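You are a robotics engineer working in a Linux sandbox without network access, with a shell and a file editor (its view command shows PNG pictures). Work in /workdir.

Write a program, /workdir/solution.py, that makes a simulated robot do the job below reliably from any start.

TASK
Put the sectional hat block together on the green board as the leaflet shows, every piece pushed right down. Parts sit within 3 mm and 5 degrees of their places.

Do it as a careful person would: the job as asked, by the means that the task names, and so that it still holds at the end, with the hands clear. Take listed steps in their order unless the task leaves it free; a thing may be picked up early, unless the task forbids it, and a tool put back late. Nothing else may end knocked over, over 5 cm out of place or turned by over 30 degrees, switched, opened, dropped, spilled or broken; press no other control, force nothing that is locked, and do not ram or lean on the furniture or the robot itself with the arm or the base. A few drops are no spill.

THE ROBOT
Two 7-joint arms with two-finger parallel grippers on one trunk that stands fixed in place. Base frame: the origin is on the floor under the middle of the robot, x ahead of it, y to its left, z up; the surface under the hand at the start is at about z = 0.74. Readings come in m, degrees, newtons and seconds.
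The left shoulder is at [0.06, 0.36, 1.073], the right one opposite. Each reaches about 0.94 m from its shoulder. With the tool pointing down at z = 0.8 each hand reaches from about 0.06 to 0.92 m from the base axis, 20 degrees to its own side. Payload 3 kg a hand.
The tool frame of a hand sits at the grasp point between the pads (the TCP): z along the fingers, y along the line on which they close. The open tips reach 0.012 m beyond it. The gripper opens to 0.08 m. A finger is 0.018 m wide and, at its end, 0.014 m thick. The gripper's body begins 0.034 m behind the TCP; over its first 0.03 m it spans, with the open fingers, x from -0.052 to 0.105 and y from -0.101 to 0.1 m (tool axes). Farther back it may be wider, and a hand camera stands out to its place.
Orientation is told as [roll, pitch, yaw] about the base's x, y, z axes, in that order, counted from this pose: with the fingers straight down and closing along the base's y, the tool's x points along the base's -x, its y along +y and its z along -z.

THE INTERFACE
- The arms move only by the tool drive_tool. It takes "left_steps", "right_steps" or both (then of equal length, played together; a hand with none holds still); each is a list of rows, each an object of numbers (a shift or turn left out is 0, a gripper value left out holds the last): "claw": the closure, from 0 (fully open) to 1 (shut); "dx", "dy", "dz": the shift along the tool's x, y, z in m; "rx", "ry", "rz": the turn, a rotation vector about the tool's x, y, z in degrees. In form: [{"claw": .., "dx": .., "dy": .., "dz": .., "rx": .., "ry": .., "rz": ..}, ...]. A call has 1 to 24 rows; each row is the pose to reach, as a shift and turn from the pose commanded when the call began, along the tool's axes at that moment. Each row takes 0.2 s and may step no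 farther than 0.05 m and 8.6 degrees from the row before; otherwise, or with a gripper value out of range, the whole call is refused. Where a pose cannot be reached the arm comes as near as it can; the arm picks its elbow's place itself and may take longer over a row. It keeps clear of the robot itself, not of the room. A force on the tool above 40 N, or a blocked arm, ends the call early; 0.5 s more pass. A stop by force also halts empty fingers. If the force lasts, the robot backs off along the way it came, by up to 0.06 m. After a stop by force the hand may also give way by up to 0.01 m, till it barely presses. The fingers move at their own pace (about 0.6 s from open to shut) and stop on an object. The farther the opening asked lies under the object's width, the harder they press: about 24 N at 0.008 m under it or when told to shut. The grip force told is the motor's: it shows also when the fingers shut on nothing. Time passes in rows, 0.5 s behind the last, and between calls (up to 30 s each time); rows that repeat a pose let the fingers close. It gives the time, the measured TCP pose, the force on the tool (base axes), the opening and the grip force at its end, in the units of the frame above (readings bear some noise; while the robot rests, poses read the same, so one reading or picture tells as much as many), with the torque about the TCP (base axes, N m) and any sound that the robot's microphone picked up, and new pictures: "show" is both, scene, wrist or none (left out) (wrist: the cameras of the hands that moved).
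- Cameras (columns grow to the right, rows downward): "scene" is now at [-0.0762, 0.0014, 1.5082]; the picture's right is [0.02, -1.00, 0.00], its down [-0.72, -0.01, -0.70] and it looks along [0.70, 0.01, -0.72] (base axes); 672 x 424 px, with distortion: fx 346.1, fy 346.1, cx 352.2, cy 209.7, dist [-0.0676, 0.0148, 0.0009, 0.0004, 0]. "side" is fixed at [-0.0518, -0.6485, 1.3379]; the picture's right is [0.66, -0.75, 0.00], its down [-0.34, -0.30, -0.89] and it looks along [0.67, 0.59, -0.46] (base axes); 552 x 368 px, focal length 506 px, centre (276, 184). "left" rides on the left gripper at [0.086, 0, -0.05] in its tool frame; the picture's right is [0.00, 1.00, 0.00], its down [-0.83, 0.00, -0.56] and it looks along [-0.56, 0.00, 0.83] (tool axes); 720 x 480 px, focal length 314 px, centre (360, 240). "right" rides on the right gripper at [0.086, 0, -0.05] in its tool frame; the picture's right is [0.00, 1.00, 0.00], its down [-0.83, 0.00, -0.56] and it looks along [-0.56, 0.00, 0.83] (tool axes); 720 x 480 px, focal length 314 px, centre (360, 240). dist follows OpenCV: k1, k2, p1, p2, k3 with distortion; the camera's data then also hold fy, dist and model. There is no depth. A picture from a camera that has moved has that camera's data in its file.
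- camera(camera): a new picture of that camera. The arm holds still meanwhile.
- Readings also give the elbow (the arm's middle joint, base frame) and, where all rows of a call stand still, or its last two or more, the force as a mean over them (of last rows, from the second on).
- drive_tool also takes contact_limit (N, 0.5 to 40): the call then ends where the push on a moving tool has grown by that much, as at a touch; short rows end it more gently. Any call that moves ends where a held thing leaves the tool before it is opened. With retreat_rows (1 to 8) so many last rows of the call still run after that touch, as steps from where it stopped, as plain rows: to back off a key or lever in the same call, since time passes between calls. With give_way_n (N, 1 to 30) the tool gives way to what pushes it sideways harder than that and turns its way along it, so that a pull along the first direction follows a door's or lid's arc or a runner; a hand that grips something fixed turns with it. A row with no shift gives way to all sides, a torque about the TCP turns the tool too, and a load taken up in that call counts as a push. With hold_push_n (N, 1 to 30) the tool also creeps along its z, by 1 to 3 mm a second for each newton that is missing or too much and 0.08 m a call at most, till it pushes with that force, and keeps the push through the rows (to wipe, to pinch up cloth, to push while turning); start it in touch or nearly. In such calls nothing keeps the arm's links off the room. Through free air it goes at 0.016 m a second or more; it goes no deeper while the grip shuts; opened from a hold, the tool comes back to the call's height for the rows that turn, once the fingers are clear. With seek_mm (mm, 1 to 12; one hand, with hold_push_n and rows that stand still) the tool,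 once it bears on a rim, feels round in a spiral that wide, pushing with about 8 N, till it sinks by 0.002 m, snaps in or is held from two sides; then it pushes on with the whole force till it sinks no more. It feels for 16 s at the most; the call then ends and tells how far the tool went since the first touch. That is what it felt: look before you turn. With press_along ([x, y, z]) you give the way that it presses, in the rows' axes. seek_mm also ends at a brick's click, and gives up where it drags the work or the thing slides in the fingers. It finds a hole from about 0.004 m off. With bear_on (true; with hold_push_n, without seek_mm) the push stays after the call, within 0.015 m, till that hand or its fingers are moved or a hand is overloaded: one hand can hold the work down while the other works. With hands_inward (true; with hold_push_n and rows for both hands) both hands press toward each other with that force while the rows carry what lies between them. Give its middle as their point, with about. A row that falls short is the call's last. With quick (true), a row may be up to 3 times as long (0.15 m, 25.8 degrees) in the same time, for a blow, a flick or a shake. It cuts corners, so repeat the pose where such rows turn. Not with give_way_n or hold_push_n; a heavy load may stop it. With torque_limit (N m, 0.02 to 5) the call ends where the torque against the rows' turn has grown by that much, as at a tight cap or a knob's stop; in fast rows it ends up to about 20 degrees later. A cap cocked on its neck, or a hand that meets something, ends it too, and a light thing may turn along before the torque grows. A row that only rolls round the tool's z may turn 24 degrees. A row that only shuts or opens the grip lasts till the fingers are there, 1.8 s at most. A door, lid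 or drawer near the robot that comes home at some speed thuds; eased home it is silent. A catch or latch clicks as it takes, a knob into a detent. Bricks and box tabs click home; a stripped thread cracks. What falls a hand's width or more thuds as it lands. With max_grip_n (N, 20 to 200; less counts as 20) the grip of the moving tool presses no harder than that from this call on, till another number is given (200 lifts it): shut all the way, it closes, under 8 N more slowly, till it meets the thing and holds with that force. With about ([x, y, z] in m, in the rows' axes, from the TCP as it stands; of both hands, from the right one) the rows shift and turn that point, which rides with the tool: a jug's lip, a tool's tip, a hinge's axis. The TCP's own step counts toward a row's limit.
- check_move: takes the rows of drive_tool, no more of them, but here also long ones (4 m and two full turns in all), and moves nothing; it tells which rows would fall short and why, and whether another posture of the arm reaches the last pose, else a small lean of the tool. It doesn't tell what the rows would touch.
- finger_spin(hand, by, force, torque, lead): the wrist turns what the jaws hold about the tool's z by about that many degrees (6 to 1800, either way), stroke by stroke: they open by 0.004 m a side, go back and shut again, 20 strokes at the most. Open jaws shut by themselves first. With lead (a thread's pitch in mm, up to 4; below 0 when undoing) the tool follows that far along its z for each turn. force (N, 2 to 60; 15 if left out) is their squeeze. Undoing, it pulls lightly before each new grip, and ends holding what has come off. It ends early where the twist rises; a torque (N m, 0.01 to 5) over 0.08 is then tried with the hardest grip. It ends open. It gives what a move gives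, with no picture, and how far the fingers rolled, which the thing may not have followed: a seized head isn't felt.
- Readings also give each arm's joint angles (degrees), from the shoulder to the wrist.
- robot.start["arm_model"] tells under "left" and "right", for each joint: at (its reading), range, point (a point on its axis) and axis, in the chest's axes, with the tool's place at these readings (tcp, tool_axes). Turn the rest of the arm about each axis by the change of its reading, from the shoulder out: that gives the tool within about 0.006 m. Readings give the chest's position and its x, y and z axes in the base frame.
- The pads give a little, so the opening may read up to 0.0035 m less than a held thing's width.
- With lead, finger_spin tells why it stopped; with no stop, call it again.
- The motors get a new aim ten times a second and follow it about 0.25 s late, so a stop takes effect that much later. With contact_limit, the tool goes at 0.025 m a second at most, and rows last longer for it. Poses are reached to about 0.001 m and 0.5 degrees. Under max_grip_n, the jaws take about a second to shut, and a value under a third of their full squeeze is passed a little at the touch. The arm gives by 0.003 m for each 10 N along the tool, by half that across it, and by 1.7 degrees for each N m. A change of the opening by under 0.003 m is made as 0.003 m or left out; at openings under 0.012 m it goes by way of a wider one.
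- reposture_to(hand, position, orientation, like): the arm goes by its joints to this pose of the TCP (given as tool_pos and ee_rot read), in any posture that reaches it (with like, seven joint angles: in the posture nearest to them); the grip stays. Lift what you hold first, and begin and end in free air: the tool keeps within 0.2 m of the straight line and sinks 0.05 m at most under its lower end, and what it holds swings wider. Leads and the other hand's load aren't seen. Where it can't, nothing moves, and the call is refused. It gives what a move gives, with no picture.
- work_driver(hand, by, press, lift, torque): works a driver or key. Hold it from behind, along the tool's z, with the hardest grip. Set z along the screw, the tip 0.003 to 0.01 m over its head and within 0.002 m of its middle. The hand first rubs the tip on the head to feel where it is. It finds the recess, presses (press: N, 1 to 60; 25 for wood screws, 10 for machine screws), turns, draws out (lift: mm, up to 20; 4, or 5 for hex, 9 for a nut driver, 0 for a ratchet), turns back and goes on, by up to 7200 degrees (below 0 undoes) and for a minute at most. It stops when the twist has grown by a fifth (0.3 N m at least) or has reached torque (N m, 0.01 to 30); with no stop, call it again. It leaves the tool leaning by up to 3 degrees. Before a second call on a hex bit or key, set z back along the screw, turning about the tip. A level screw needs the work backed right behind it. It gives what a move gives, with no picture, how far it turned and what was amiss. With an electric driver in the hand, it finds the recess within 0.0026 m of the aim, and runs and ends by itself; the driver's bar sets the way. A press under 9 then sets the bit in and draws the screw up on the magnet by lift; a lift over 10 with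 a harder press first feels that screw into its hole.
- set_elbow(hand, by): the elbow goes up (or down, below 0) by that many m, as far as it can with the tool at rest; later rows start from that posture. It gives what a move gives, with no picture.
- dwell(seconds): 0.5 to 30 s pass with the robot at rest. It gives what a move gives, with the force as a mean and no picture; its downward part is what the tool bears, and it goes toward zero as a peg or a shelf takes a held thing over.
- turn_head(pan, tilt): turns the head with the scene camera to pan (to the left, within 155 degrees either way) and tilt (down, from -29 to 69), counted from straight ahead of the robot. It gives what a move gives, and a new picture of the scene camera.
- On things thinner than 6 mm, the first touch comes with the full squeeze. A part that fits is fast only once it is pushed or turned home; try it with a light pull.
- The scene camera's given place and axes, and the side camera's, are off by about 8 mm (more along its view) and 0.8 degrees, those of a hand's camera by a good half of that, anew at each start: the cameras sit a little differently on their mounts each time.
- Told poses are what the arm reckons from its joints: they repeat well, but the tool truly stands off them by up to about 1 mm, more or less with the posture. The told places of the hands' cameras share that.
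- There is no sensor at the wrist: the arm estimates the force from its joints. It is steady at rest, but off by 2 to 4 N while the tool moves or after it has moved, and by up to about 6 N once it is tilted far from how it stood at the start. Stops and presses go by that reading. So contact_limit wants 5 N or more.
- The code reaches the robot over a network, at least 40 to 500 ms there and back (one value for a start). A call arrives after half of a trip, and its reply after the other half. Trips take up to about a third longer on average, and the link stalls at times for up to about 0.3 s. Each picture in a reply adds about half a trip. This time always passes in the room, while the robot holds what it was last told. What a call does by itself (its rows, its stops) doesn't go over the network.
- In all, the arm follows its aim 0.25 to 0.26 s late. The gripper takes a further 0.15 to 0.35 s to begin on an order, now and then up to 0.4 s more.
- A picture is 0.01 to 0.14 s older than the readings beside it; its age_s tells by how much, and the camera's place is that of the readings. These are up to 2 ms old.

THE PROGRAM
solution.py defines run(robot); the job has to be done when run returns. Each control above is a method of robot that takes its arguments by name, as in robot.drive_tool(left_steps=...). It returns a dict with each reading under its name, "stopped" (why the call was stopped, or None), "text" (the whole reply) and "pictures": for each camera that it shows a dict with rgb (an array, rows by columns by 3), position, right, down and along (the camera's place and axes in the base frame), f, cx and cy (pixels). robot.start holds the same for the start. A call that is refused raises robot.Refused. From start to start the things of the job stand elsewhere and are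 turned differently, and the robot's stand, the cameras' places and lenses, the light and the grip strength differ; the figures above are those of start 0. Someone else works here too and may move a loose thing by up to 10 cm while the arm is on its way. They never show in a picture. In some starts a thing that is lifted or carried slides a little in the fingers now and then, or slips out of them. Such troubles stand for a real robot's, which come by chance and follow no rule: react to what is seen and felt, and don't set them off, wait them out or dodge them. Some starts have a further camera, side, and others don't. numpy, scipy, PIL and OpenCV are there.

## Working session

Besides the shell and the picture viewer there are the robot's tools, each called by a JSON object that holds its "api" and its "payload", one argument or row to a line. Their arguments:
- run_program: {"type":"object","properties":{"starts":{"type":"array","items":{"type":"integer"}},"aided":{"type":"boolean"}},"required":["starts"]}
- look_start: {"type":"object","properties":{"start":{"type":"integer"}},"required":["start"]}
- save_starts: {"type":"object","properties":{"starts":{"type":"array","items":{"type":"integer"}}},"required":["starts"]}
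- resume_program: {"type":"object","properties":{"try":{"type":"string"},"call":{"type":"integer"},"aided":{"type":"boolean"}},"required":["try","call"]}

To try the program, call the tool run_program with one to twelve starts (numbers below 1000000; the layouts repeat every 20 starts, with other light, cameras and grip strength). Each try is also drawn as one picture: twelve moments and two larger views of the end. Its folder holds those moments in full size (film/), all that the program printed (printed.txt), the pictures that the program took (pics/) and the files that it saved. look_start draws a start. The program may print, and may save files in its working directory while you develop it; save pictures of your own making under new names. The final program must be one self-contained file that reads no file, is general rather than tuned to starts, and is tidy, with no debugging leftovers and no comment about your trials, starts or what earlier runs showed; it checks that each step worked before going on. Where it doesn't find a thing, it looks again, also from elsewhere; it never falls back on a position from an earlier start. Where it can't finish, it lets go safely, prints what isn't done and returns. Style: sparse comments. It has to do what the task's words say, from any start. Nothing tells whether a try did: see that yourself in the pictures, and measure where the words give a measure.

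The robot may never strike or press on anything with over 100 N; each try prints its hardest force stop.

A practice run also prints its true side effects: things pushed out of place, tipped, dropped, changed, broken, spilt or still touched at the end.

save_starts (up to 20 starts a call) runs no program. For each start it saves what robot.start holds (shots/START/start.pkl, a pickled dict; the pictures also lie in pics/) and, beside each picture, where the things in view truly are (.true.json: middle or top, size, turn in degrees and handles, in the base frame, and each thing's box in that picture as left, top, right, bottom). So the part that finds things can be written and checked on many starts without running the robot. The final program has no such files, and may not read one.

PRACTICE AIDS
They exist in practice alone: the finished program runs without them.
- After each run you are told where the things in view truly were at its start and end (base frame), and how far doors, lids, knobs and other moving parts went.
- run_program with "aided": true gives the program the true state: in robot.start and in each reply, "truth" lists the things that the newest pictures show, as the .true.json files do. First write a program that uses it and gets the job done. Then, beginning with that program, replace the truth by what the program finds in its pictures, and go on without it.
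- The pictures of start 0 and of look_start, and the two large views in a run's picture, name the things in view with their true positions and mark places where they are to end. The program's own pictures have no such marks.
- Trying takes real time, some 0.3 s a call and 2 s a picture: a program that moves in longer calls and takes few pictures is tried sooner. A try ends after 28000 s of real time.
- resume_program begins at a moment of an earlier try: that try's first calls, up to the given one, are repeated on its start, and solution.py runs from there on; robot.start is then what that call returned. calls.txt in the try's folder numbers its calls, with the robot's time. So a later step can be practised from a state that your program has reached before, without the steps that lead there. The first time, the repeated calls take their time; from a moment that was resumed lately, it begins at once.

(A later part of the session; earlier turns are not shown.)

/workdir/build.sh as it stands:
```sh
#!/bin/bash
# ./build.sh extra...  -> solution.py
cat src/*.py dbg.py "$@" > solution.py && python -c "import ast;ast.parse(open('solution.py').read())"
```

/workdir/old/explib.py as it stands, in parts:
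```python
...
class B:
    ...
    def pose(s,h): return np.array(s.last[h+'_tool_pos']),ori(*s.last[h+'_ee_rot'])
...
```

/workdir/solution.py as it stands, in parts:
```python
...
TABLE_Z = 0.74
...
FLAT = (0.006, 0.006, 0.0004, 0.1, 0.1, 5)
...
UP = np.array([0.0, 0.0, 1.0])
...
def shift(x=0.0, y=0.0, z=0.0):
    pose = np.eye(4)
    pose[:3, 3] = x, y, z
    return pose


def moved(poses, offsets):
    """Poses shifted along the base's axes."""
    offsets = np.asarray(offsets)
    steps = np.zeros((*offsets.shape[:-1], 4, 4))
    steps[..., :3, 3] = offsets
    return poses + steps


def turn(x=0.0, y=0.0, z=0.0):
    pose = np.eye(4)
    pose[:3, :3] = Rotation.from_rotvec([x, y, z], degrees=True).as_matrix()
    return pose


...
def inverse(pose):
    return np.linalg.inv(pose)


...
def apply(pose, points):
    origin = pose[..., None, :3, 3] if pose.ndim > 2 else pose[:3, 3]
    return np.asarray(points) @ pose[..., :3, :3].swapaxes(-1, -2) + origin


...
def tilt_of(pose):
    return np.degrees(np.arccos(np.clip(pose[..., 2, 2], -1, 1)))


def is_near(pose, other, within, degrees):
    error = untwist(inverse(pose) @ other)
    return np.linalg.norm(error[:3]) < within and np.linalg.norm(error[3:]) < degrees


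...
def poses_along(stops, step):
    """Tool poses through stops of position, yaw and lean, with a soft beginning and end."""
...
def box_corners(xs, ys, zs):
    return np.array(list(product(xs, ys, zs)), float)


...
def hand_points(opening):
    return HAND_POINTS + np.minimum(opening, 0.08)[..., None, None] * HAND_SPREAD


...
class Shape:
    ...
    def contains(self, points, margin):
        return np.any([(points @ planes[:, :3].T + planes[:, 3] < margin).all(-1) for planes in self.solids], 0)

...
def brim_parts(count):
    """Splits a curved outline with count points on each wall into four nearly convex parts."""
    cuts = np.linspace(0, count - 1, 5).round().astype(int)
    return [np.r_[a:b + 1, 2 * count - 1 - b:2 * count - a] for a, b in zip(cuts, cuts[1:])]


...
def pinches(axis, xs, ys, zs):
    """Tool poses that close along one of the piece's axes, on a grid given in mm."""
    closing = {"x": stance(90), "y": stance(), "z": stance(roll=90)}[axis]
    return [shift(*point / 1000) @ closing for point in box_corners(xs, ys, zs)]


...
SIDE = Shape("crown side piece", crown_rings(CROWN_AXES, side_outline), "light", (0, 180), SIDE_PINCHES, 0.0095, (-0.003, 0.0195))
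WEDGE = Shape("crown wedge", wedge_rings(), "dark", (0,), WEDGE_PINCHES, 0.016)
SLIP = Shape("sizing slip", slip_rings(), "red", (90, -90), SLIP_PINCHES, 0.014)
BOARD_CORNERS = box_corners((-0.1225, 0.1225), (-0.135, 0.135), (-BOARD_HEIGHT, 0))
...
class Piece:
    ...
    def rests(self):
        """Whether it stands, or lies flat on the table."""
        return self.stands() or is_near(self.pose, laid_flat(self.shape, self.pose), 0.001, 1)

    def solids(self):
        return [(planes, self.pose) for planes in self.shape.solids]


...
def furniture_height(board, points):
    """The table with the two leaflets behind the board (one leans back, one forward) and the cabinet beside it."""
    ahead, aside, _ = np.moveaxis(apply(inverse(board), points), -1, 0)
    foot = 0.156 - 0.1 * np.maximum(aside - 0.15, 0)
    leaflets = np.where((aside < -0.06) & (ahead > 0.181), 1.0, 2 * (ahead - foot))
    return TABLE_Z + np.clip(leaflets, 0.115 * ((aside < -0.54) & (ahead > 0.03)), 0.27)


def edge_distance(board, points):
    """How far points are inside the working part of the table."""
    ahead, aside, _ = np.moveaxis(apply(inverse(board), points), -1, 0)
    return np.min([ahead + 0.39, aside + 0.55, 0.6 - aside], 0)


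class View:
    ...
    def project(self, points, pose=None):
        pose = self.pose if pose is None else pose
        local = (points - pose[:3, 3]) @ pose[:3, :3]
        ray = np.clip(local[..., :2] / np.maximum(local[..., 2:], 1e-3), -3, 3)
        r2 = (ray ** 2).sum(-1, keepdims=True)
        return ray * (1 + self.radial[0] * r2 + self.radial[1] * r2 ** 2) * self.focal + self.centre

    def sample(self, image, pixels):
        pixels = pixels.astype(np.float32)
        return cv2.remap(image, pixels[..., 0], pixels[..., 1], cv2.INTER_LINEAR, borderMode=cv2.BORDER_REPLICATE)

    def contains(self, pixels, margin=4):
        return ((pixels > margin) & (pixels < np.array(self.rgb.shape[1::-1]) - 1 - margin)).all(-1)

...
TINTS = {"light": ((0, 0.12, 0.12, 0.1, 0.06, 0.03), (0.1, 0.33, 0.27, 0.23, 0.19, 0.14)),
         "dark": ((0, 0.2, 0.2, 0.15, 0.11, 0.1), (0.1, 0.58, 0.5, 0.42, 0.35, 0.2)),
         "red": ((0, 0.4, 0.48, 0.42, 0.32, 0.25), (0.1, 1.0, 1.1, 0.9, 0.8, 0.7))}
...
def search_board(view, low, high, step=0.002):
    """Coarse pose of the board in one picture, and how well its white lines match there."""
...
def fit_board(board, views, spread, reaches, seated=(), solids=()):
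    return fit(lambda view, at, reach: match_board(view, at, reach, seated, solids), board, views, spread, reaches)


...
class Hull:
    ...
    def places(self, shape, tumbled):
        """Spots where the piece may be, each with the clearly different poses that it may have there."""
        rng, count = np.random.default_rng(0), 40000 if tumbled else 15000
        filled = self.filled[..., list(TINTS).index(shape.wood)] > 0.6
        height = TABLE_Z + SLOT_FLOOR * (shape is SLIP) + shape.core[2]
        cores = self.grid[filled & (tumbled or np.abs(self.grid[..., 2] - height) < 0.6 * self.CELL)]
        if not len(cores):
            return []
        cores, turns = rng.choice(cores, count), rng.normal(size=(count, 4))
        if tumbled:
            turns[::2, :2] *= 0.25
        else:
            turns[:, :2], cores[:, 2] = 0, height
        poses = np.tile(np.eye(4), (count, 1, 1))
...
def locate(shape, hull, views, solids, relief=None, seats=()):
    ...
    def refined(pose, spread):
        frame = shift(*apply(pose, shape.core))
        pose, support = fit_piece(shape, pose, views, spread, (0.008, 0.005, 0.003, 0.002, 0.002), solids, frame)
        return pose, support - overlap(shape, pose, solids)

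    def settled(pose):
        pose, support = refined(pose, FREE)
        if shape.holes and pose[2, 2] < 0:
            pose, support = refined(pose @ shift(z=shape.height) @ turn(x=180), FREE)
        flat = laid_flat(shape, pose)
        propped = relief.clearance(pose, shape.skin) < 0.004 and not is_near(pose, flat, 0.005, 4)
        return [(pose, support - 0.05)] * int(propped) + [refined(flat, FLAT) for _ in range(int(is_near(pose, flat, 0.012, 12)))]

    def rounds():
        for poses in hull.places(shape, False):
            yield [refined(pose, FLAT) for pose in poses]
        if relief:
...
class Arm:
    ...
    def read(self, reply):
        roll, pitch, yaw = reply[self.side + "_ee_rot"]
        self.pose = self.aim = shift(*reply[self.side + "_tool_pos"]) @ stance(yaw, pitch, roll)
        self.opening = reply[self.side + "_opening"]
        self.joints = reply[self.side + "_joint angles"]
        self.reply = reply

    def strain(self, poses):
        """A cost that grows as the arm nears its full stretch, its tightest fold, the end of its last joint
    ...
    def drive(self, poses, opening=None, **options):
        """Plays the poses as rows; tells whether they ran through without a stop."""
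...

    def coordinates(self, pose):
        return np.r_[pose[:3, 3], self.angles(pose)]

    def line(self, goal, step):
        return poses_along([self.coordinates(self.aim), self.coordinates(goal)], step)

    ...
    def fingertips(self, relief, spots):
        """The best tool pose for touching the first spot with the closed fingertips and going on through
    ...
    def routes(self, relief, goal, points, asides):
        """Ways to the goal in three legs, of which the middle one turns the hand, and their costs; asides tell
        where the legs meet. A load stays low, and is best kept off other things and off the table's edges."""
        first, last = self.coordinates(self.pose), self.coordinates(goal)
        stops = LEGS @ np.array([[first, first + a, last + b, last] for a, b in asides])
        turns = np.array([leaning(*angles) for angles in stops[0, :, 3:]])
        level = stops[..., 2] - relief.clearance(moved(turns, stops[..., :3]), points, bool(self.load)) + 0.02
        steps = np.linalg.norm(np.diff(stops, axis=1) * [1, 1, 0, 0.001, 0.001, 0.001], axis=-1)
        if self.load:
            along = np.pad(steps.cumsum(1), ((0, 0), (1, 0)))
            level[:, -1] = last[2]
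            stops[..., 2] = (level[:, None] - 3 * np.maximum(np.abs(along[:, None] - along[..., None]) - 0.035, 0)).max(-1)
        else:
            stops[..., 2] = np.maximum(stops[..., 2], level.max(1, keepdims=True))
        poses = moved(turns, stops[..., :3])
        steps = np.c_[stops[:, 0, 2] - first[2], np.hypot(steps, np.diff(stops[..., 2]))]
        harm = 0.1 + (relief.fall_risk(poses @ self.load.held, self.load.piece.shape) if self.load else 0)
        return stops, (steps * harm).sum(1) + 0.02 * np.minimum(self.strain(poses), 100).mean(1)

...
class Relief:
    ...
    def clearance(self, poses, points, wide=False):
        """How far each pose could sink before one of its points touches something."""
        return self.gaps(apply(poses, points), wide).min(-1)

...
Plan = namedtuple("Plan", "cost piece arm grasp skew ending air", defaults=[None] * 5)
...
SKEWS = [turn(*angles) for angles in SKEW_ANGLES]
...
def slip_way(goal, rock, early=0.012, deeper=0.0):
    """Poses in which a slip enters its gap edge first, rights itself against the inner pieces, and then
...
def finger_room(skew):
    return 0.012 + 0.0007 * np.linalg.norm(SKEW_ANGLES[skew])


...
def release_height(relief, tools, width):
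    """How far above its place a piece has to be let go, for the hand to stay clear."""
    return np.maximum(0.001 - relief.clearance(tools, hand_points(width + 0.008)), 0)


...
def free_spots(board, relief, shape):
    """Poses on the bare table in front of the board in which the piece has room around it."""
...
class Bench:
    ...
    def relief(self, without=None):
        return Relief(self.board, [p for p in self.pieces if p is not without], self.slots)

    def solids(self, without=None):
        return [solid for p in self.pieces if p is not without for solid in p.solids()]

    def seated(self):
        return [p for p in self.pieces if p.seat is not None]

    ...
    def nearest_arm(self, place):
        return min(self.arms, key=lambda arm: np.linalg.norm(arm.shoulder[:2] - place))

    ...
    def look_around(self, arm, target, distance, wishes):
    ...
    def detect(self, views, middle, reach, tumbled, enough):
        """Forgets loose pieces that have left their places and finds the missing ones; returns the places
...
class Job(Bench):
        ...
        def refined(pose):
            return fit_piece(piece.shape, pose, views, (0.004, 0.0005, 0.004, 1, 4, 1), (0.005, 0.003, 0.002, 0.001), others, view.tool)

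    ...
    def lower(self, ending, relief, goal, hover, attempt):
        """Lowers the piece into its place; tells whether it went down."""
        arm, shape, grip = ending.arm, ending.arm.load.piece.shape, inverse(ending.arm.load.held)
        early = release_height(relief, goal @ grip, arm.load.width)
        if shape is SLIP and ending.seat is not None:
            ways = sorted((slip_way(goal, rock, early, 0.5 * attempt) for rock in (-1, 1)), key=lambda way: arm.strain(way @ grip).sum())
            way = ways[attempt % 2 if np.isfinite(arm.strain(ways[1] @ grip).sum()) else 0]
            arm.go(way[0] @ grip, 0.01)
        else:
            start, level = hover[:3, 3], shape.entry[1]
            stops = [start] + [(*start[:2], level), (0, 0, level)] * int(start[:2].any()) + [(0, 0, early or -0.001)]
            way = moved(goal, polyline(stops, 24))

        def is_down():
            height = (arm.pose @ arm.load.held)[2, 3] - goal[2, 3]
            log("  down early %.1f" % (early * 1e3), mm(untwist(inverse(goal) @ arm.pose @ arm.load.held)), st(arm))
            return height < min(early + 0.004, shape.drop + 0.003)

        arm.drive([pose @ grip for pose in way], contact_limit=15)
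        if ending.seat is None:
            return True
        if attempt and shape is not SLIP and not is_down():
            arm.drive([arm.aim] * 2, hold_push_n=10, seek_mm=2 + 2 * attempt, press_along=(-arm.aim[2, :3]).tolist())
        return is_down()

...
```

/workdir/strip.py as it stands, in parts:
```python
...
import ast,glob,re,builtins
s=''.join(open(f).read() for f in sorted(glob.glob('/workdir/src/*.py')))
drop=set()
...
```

```bash
cd /workdir && python strip.py && which black autopep8 yapf ruff pyflakes flake8; awk 'length>120{n++} END{print n}' solution.py; awk 'length>120{print NR": "$0}' solution.py
```

```text
undefined set()
unused set() set()
1831 lines; longest 137
35
209:         grid = box_corners(*(np.linspace(a, b, int((b - a) / 0.011) + 2) for a, b in zip(self.corners.min(0), self.corners.max(0))))
330: END_PINCHES = pinches("x", [59], [0], [12, 16, 20, 52, 57, 62]) + pinches("z", [40, 48, 56, 64], range(-40, 41, 10), [37.5])
340:                   brim_pinches(0.0965, 0.1105), 0.013, (0.0, 0.02), [(0.0886, -0.0417), (0.0886, 0.0417)], brim_parts(15))
342:                    brim_pinches(0.1105, 0.0965), 0.013, (0.004, 0.0218), [(0.1013, -0.0363), (0.1013, 0.0363)], brim_parts(13))
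343: END = Shape("crown end piece", crown_rings(CROWN_AXES[::-1], end_outline), "light", (90, -90), END_PINCHES, 0.006, (-0.01, 0.0195))
344: SIDE = Shape("crown side piece", crown_rings(CROWN_AXES, side_outline), "light", (0, 180), SIDE_PINCHES, 0.0095, (-0.003, 0.0195))
604:             errors = np.concatenate([dots(view.project(apply(pose, m.points)) - m.pixels, m.normals) for view, m in found])
659:     colours = np.vstack([view.sample(view.rgb, view.project(grid))[view.contains(view.project(grid))] for view in views]) + 1
680:         self.filled[(edge_distance(board, self.grid) < 0) | (self.grid[..., 2] < furniture_height(board, self.grid) - 0.001)] = 0
694:         inside, outside = self.filled[..., list(TINTS).index(shape.wood)].ravel()[index].reshape(len(poses), 2, -1).mean(2).T
776:         return [(pose, support - 0.05)] * int(propped) + [refined(flat, FLAT) for _ in range(int(is_near(pose, flat, 0.012, 12)))]
936:             self.read(self.robot.reposture_to(hand=self.side, position=pose[:3, 3].tolist(), orientation=[0, 0, 0], like=like))
976:         tools = np.array([shift(z=0.009 * abs(np.sin(np.radians(b)))) @ stance(yaw + a, b) @ shift(z=-0.012) for a, b in offsets])
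992:             self.drive(self.line(moved(self.aim, offset), step), 0, hold_push_n=push, press_along=(-self.aim[2, :3]).tolist())
1006:             stops[..., 2] = (level[:, None] - 3 * np.maximum(np.abs(along[:, None] - along[..., None]) - 0.035, 0)).max(-1)
1033:             poses = poses_along([self.coordinates(self.aim), *stops[1:], self.coordinates(goal)], 0.02 if self.load else 0.03)
1102: SKEW_ANGLES = [(0, 0, 0)] + [(sign * x, 0, sign * z) for x, z in ((0, 15), (10, 0), (20, 0), (0, 28)) for sign in (1, -1)]
1120:     return [goal @ shift(out / 1000, rock * along / 1000, up / 1000) @ corner @ turn(-rock * dip, -lean) @ inverse(corner)
1149:     checks = [(0, False, np.inf)] + [(back, False, np.inf) for back in (0.015, 0.04) if tilt_of(pose) > 3] + [(0, True, 1)]
1152:         room = relief.clearance(moved(tools[usable], back * away[usable]), hand_points(shape.widths[usable] + finger_room(skew)), wide)
1166:         cost += np.min([arm.strain(np.array(slip_way(goal, rock))[::3, None] @ shape.grasps).max(0) for rock in (-1, 1)], 0)
1178:     spots = [shift(x, y, TABLE_Z) for x, y, _ in apply(board, box_corners(np.arange(-0.28, 0, 0.02), np.arange(-0.4, 0.41, 0.04), [0]))]
1226:         self.taking = {arm: np.array([pick_costs(arm, relief, self.shape, piece.pose, skew) for skew in range(len(SKEWS))])
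1271:                 plans.append(Plan(cost[a, b] + extra, self.piece, giver, a, self.taking[giver][:, a].argmin(), ending, air))
1368:         score, board = search_board(views[0], self.board[:2, 3] - 0.08, self.board[:2, 3] + 0.08) if views else (0, None)
1391:                 self.detect(self.look_around(self.nearest_arm(hint[:2]), hint, 0.21, wishes), hint[:2], 0.13, True, 0.42)
1462:         room = relief.clearance(moved(piece.pose @ tool, np.outer(backs, away))[:, None], hand_points(np.array([0, 0.03, 0.06, 0.08])))
1496:                             (0.0007, 0.003, 0.0007, 0.7, 0.5, 3), (0.003, 0.002, 0.001, 0.001), self.solids(piece), view.tool)
1523:             return fit_piece(piece.shape, pose, views, (0.004, 0.0005, 0.004, 1, 4, 1), (0.005, 0.003, 0.002, 0.001), others, view.tool)
1576:                 board, support = fit_board(arm.board, [view], (0.001, 0.001, 0.0003, 0.05, 0.05, 0.3), (0.003, 0.002, 0.001),
1593:             ways = sorted((slip_way(goal, rock, early, 0.5 * attempt) for rock in (-1, 1)), key=lambda way: arm.strain(way @ grip).sum())
1616:         above = max(-relief.clearance(goal, shape.skin), release_height(relief, goal @ inverse(arm.load.held), arm.load.width))
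1638:         goals = np.array([spot @ pose for pose in (np.eye(4), under_hand) for spot in free_spots(self.board, relief, shape)])
1679:             way = [spot + share * stroke - [0, 0, 0.015 * share * (not piece.rests())] for share in np.linspace(0, 1, 6)]
1680:             cost, tool, arm = min(((*arm.fingertips(relief, way), arm) for arm in self.arms), key=lambda touch: touch[0])which: no black in (/usr/local/sbin:/usr/local/bin:/usr/sbin:/usr/bin:/sbin:/bin)
which: no autopep8 in (/usr/local/sbin:/usr/local/bin:/usr/sbin:/usr/bin:/sbin:/bin)
which: no yapf in (/usr/local/sbin:/usr/local/bin:/usr/sbin:/usr/bin:/sbin:/bin)
which: no ruff in (/usr/local/sbin:/usr/local/bin:/usr/sbin:/usr/bin:/sbin:/bin)
which: no pyflakes in (/usr/local/sbin:/usr/local/bin:/usr/sbin:/usr/bin:/sbin:/bin)
which: no flake8 in (/usr/local/sbin:/usr/local/bin:/usr/sbin:/usr/bin:/sbin:/bin)
```

```bash
cd /workdir && cat ed.py && cat > tmp/w.py <<'E'
import glob
F={f:open(f).read() for f in sorted(glob.glob('/workdir/src/*.py'))}
def sub(a,b):
    hits=[f for f in F if a in F[f]]
    assert len(hits)==1 and F[hits[0]].count(a)==1,(a,hits)
    F[hits[0]]=F[hits[0]].replace(a,b)
sub('''        grid = box_corners(*(np.linspace(a, b, int((b - a) / 0.011) + 2) for a, b in zip(self.corners.min(0), self.corners.max(0))))
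''','''        extents = zip(self.corners.min(0), self.corners.max(0))
        grid = box_corners(*(np.linspace(a, b, int((b - a) / 0.011) + 2) for a, b in extents))
''')
sub('''END_PINCHES = pinches("x", [59], [0], [12, 16, 20, 52, 57, 62]) + pinches("z", [40, 48, 56, 64], range(-40, 41, 10), [37.5])
''','''END_PINCHES = (pinches("x", [59], [0], [12, 16, 20, 52, 57, 62])
               + pinches("z", [40, 48, 56, 64], range(-40, 41, 10), [37.5]))
''')
sub('''0.013, (0.0, 0.02), [(0.0886, -0.0417), (0.0886, 0.0417)], brim_parts(15))''','''drop=0.013,
                  holes=[(0.0886, -0.0417), (0.0886, 0.0417)], parts=brim_parts(15))''')
sub('''0.013, (0.004, 0.0218), [(0.1013, -0.0363), (0.1013, 0.0363)], brim_parts(13))''','''drop=0.013, entry=(0.004, 0.0218),
                   holes=[(0.1013, -0.0363), (0.1013, 0.0363)], parts=brim_parts(13))''')
sub('''END_PINCHES, 0.006, (-0.01, 0.0195))''','''END_PINCHES,
            drop=0.006, entry=(-0.01, 0.0195))''')
sub('''SIDE_PINCHES, 0.0095, (-0.003, 0.0195))''','''SIDE_PINCHES,
             drop=0.0095, entry=(-0.003, 0.0195))''')
sub('WEDGE_PINCHES, 0.016)','WEDGE_PINCHES, drop=0.016)');sub('SLIP_PINCHES, 0.014)','SLIP_PINCHES, drop=0.014)')
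sub('''- m.pixels, m.normals) for view, m in found])
            weights''','''- m.pixels, m.normals)
                                     for view, m in found])
            weights''')
sub('''    colours = np.vstack([view.sample(view.rgb, view.project(grid))[view.contains(view.project(grid))] for view in views]) + 1
''','''    pixels = [view.project(grid) for view in views]
    colours = np.vstack([view.sample(view.rgb, at)[view.contains(at)] for view, at in zip(views, pixels)]) + 1
''')
sub('''        self.filled[(edge_distance(board, self.grid) < 0) | (self.grid[..., 2] < furniture_height(board, self.grid) - 0.001)] = 0
''','''        self.filled[edge_distance(board, self.grid) < 0] = 0
        self.filled[self.grid[..., 2] < furniture_height(board, self.grid) - 0.001] = 0
''')
sub('''        inside, outside = self.filled[..., list(TINTS).index(shape.wood)].ravel()[index].reshape(len(poses), 2, -1).mean(2).T
''','''        filled = self.filled[..., list(TINTS).index(shape.wood)]
        inside, outside = filled.ravel()[index].reshape(len(poses), 2, -1).mean(2).T
''')
sub('''        propped = relief.clearance(pose, shape.skin) < 0.004 and not is_near(pose, flat, 0.005, 4)
        return [(pose, support - 0.05)] * int(propped) + [refined(flat, FLAT) for _ in range(int(is_near(pose, flat, 0.012, 12)))]
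''','''        propped = relief.clearance(pose, shape.skin) < 0.004 and not is_near(pose, flat, 0.005, 4)
        readings = [(pose, support - 0.05)] if propped else []
        if is_near(pose, flat, 0.012, 12):
            readings.append(refined(flat, FLAT))
        return readings
''')
sub('''            self.read(self.robot.reposture_to(hand=self.side, position=pose[:3, 3].tolist(), orientation=[0, 0, 0], like=like))
''','''            position = pose[:3, 3].tolist()
            self.read(self.robot.reposture_to(hand=self.side, position=position, orientation=[0, 0, 0], like=like))
''')
sub('''@ shift(z=-0.012) for a, b in offsets])''','''@ shift(z=-0.012)
                          for a, b in offsets])''')
sub('''            self.drive(self.line(moved(self.aim, offset), step), 0, hold_push_n=push, press_along=(-self.aim[2, :3]).tolist())
''','''            self.drive(self.line(moved(self.aim, offset), step), 0, hold_push_n=push, press_along=self.downward())
''')
sub('''press_along=(-arm.aim[2, :3]).tolist())''','''press_along=arm.downward())''')
sub('''    def coordinates(self, pose):''','''    def downward(self):
        return (-self.aim[2, :3]).tolist()

    def coordinates(self, pose):''')
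sub('''        level = stops[..., 2] - relief.clearance(moved(turns, stops[..., :3]), points, bool(self.load)) + 0.02
''','''        level = stops[..., 2] - relief.clearance(moved(turns, stops[..., :3]), points, bool(self.load)) + 0.02
''')
sub('''            level[:, -1] = last[2]
            stops[..., 2] = (level[:, None] - 3 * np.maximum(np.abs(along[:, None] - along[..., None]) - 0.035, 0)).max(-1)
''','''            # A load may slide down in the fingers, so it gets more room over things than over the bare table.
            level += np.clip(level - (TABLE_Z + 0.02 - apply(turns, points)[..., 2].min(-1)), 0, 0.012)
            level[:, -1] = last[2]
            slopes = 3 * np.maximum(np.abs(along[:, None] - along[..., None]) - 0.035, 0)
            stops[..., 2] = (level[:, None] - slopes).max(-1)
''')
sub('''            poses = poses_along([self.coordinates(self.aim), *stops[1:], self.coordinates(goal)], 0.02 if self.load else 0.03)
''','''            stops = [self.coordinates(self.aim), *stops[1:], self.coordinates(goal)]
            poses = poses_along(stops, 0.02 if self.load else 0.03)
''')
sub('''for x, z in ((0, 15), (10, 0), (20, 0), (0, 28)) for sign in (1, -1)]''','''for x, z in ((0, 15), (10, 0), (20, 0), (0, 28))
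                             for sign in (1, -1)]''')
sub('''    return [goal @ shift(out / 1000, rock * along / 1000, up / 1000) @ corner @ turn(-rock * dip, -lean) @ inverse(corner)
            for out''','''    return [goal @ shift(out / 1000, rock * along / 1000, up / 1000)
            @ corner @ turn(-rock * dip, -lean) @ inverse(corner) for out''')
sub('''    checks = [(0, False, np.inf)] + [(back, False, np.inf) for back in (0.015, 0.04) if tilt_of(pose) > 3] + [(0, True, 1)]
    for back, wide, price in checks:
''','''    backs = (0, 0.015, 0.04) if tilt_of(pose) > 3 else (0,)
    for back, wide, price in [(back, False, np.inf) for back in backs] + [(0, True, 1)]:
''')
sub('''        room = relief.clearance(moved(tools[usable], back * away[usable]), hand_points(shape.widths[usable] + finger_room(skew)), wide)
''','''        hands = hand_points(shape.widths[usable] + finger_room(skew))
        room = relief.clearance(moved(tools[usable], back * away[usable]), hands, wide)
''')
sub('''        cost += np.min([arm.strain(np.array(slip_way(goal, rock))[::3, None] @ shape.grasps).max(0) for rock in (-1, 1)], 0)
''','''        ways = [np.array(slip_way(goal, rock))[::3, None] for rock in (-1, 1)]
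        cost += np.min([arm.strain(way @ shape.grasps).max(0) for way in ways], 0)
''')
sub('''    spots = [shift(x, y, TABLE_Z) for x, y, _ in apply(board, box_corners(np.arange(-0.28, 0, 0.02), np.arange(-0.4, 0.41, 0.04), [0]))]
''','''    grid = apply(board, box_corners(np.arange(-0.28, 0, 0.02), np.arange(-0.4, 0.41, 0.04), [0]))
    spots = [shift(x, y, TABLE_Z) for x, y, _ in grid]
''')
sub('''piece.pose, skew) for skew in range(len(SKEWS))])
                       for arm in arms}''','''piece.pose, skew)
                                      for skew in range(len(SKEWS))]) for arm in arms}''')
sub('''                plans.append(Plan(cost[a, b] + extra, self.piece, giver, a, self.taking[giver][:, a].argmin(), ending, air))
''','''                skew = self.taking[giver][:, a].argmin()
                plans.append(Plan(cost[a, b] + extra, self.piece, giver, a, skew, ending, air))
''')
sub('''        score, board = search_board(views[0], self.board[:2, 3] - 0.08, self.board[:2, 3] + 0.08) if views else (0, None)
''','''        middle = self.board[:2, 3]
        score, board = search_board(views[0], middle - 0.08, middle + 0.08) if views else (0, None)
''')
sub('''                self.detect(self.look_around(self.nearest_arm(hint[:2]), hint, 0.21, wishes), hint[:2], 0.13, True, 0.42)
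''','''                views = self.look_around(self.nearest_arm(hint[:2]), hint, 0.21, wishes)
                self.detect(views, hint[:2], 0.13, True, 0.42)
''')
sub('''        room = relief.clearance(moved(piece.pose @ tool, np.outer(backs, away))[:, None], hand_points(np.array([0, 0.03, 0.06, 0.08])))
''','''        hands = hand_points(np.array([0, 0.03, 0.06, 0.08]))
        room = relief.clearance(moved(piece.pose @ tool, np.outer(backs, away))[:, None], hands)
''')
sub('''(0.003, 0.002, 0.001, 0.001), self.solids(piece), view.tool)''','''(0.003, 0.002, 0.001, 0.001),
                            self.solids(piece), view.tool)''')
sub('''(0.005, 0.003, 0.002, 0.001), others, view.tool)''','''(0.005, 0.003, 0.002, 0.001),
                             others, view.tool)''')
sub('''                board, support = fit_board(arm.board, [view], (0.001, 0.001, 0.0003, 0.05, 0.05, 0.3), (0.003, 0.002, 0.001),
                                           self.seated(), Piece(shape, view.tool @ held).solids())
''','''                board, support = fit_board(arm.board, [view], (0.001, 0.001, 0.0003, 0.05, 0.05, 0.3),
                                           (0.003, 0.002, 0.001), self.seated(), Piece(shape, view.tool @ held).solids())
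''')
sub('''for rock in (-1, 1)), key=lambda way: arm.strain(way @ grip).sum())''','''for rock in (-1, 1)),
                          key=lambda way: arm.strain(way @ grip).sum())''')
sub('''        above = max(-relief.clearance(goal, shape.skin), release_height(relief, goal @ inverse(arm.load.held), arm.load.width))
''','''        above = max(-relief.clearance(goal, shape.skin),
                    release_height(relief, goal @ inverse(arm.load.held), arm.load.width))
''')
sub('''        goals = np.array([spot @ pose for pose in (np.eye(4), under_hand) for spot in free_spots(self.board, relief, shape)])
''','''        spots = free_spots(self.board, relief, shape)
        goals = np.array([spot @ pose for pose in (np.eye(4), under_hand) for spot in spots])
''')
sub('''            way = [spot + share * stroke - [0, 0, 0.015 * share * (not piece.rests())] for share in np.linspace(0, 1, 6)]
            cost, tool, arm = min(((*arm.fingertips(relief, way), arm) for arm in self.arms), key=lambda touch: touch[0])
''','''            way = np.linspace(spot, spot + stroke - (0 if piece.rests() else 0.015) * UP, 6)
            touches = [(*arm.fingertips(relief, way), arm) for arm in self.arms]
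            cost, tool, arm = min(touches, key=lambda touch: touch[0])
''')
for f in F: open(f,'w').write(F[f])
E
python tmp/w.py && python strip.py && awk 'length>120{print NR": "$0}' solution.py
```

```text
import glob
def sub(a,b,n=1):
    hits=[f for f in sorted(glob.glob('/workdir/src/*.py')) if a in open(f).read()]
    assert len(hits)==1,(hits,a[:80])
    s=open(hits[0]).read(); assert n!=1 or s.count(a)==1,('many',a[:80]); open(hits[0],'w').write(s.replace(a,b))
undefined set()
unused set() set()
1867 lines; longest 121
1609:                                            (0.003, 0.002, 0.001), self.seated(), Piece(shape, view.tool @ held).solids())
```

```bash
cd /workdir && PYTHONPATH=. python - <<'E'
from ed import sub
sub('''                board, support = fit_board(arm.board, [view], (0.001, 0.001, 0.0003, 0.05, 0.05, 0.3),
                                           (0.003, 0.002, 0.001), self.seated(), Piece(shape, view.tool @ held).solids())
''','''                in_hand = Piece(shape, view.tool @ held).solids()
                board, support = fit_board(arm.board, [view], (0.001, 0.001, 0.0003, 0.05, 0.05, 0.3),
                                           (0.003, 0.002, 0.001), self.seated(), in_hand)
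''')
E
python strip.py && ./build.sh aid.py && cat inject.py
```

```text
undefined set()
unused set() set()
1868 lines; longest 120
RNG=[None];DONE=Counter()
_travel=Arm.travel
def travel(arm,relief,goal,opening=None):
    if arm.load:
        sh=arm.load.piece.shape
        if RNG[0] is None: RNG[0]=np.random.default_rng(int(abs(JOB[0].board[0,3])*1e7)+SEED)
        if DONE[sh]<1 and RNG[0].random()<CHANCE[sh.name]:
            DONE[sh]+=1
            stops=arm.route(relief,goal,None);arm.rise(stops[0,2]-arm.pose[2,3])
            poses=np.array(poses_along([arm.coordinates(arm.aim),*stops[1:],arm.coordinates(goal)],.02))
            h=np.clip((poses@arm.load.held)[:,2,3]-TABLE_Z-.014,.0005,1);k=max(RNG[0].choice(len(h),p=h/h.sum())-2,1)
            arm.drive(poses[:max(k-3,1)]);load,arm.load=arm.load,None
            back=inverse(arm.aim);idx=list(range(max(k-3,1),k+4))
            rows=[dict(zip(("dx","dy","dz","rx","ry","rz"),untwist(back@poses[min(i,len(poses)-1)]).tolist()),claw=1.0 if i<k else 1-(load.width+.008)/.08) for i in idx]
            arm.read(arm.robot.drive_tool(**{arm.side+'_steps':rows}));log('INJECT',sh.name,fmt(poses[min(k+2,len(poses)-1)]@load.held))
            arm.rise(.04);arm.grip(0);arm.grip(0);arm.load=load;arm.check_load();return
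    return _travel(arm,relief,goal,opening)
Arm.travel=travel
SEED=2
CHANCE={'long brim piece':.4,'short brim piece':.4,'crown end piece':.5,'crown side piece':.5,'crown wedge':.7,'sizing slip':.5}
```

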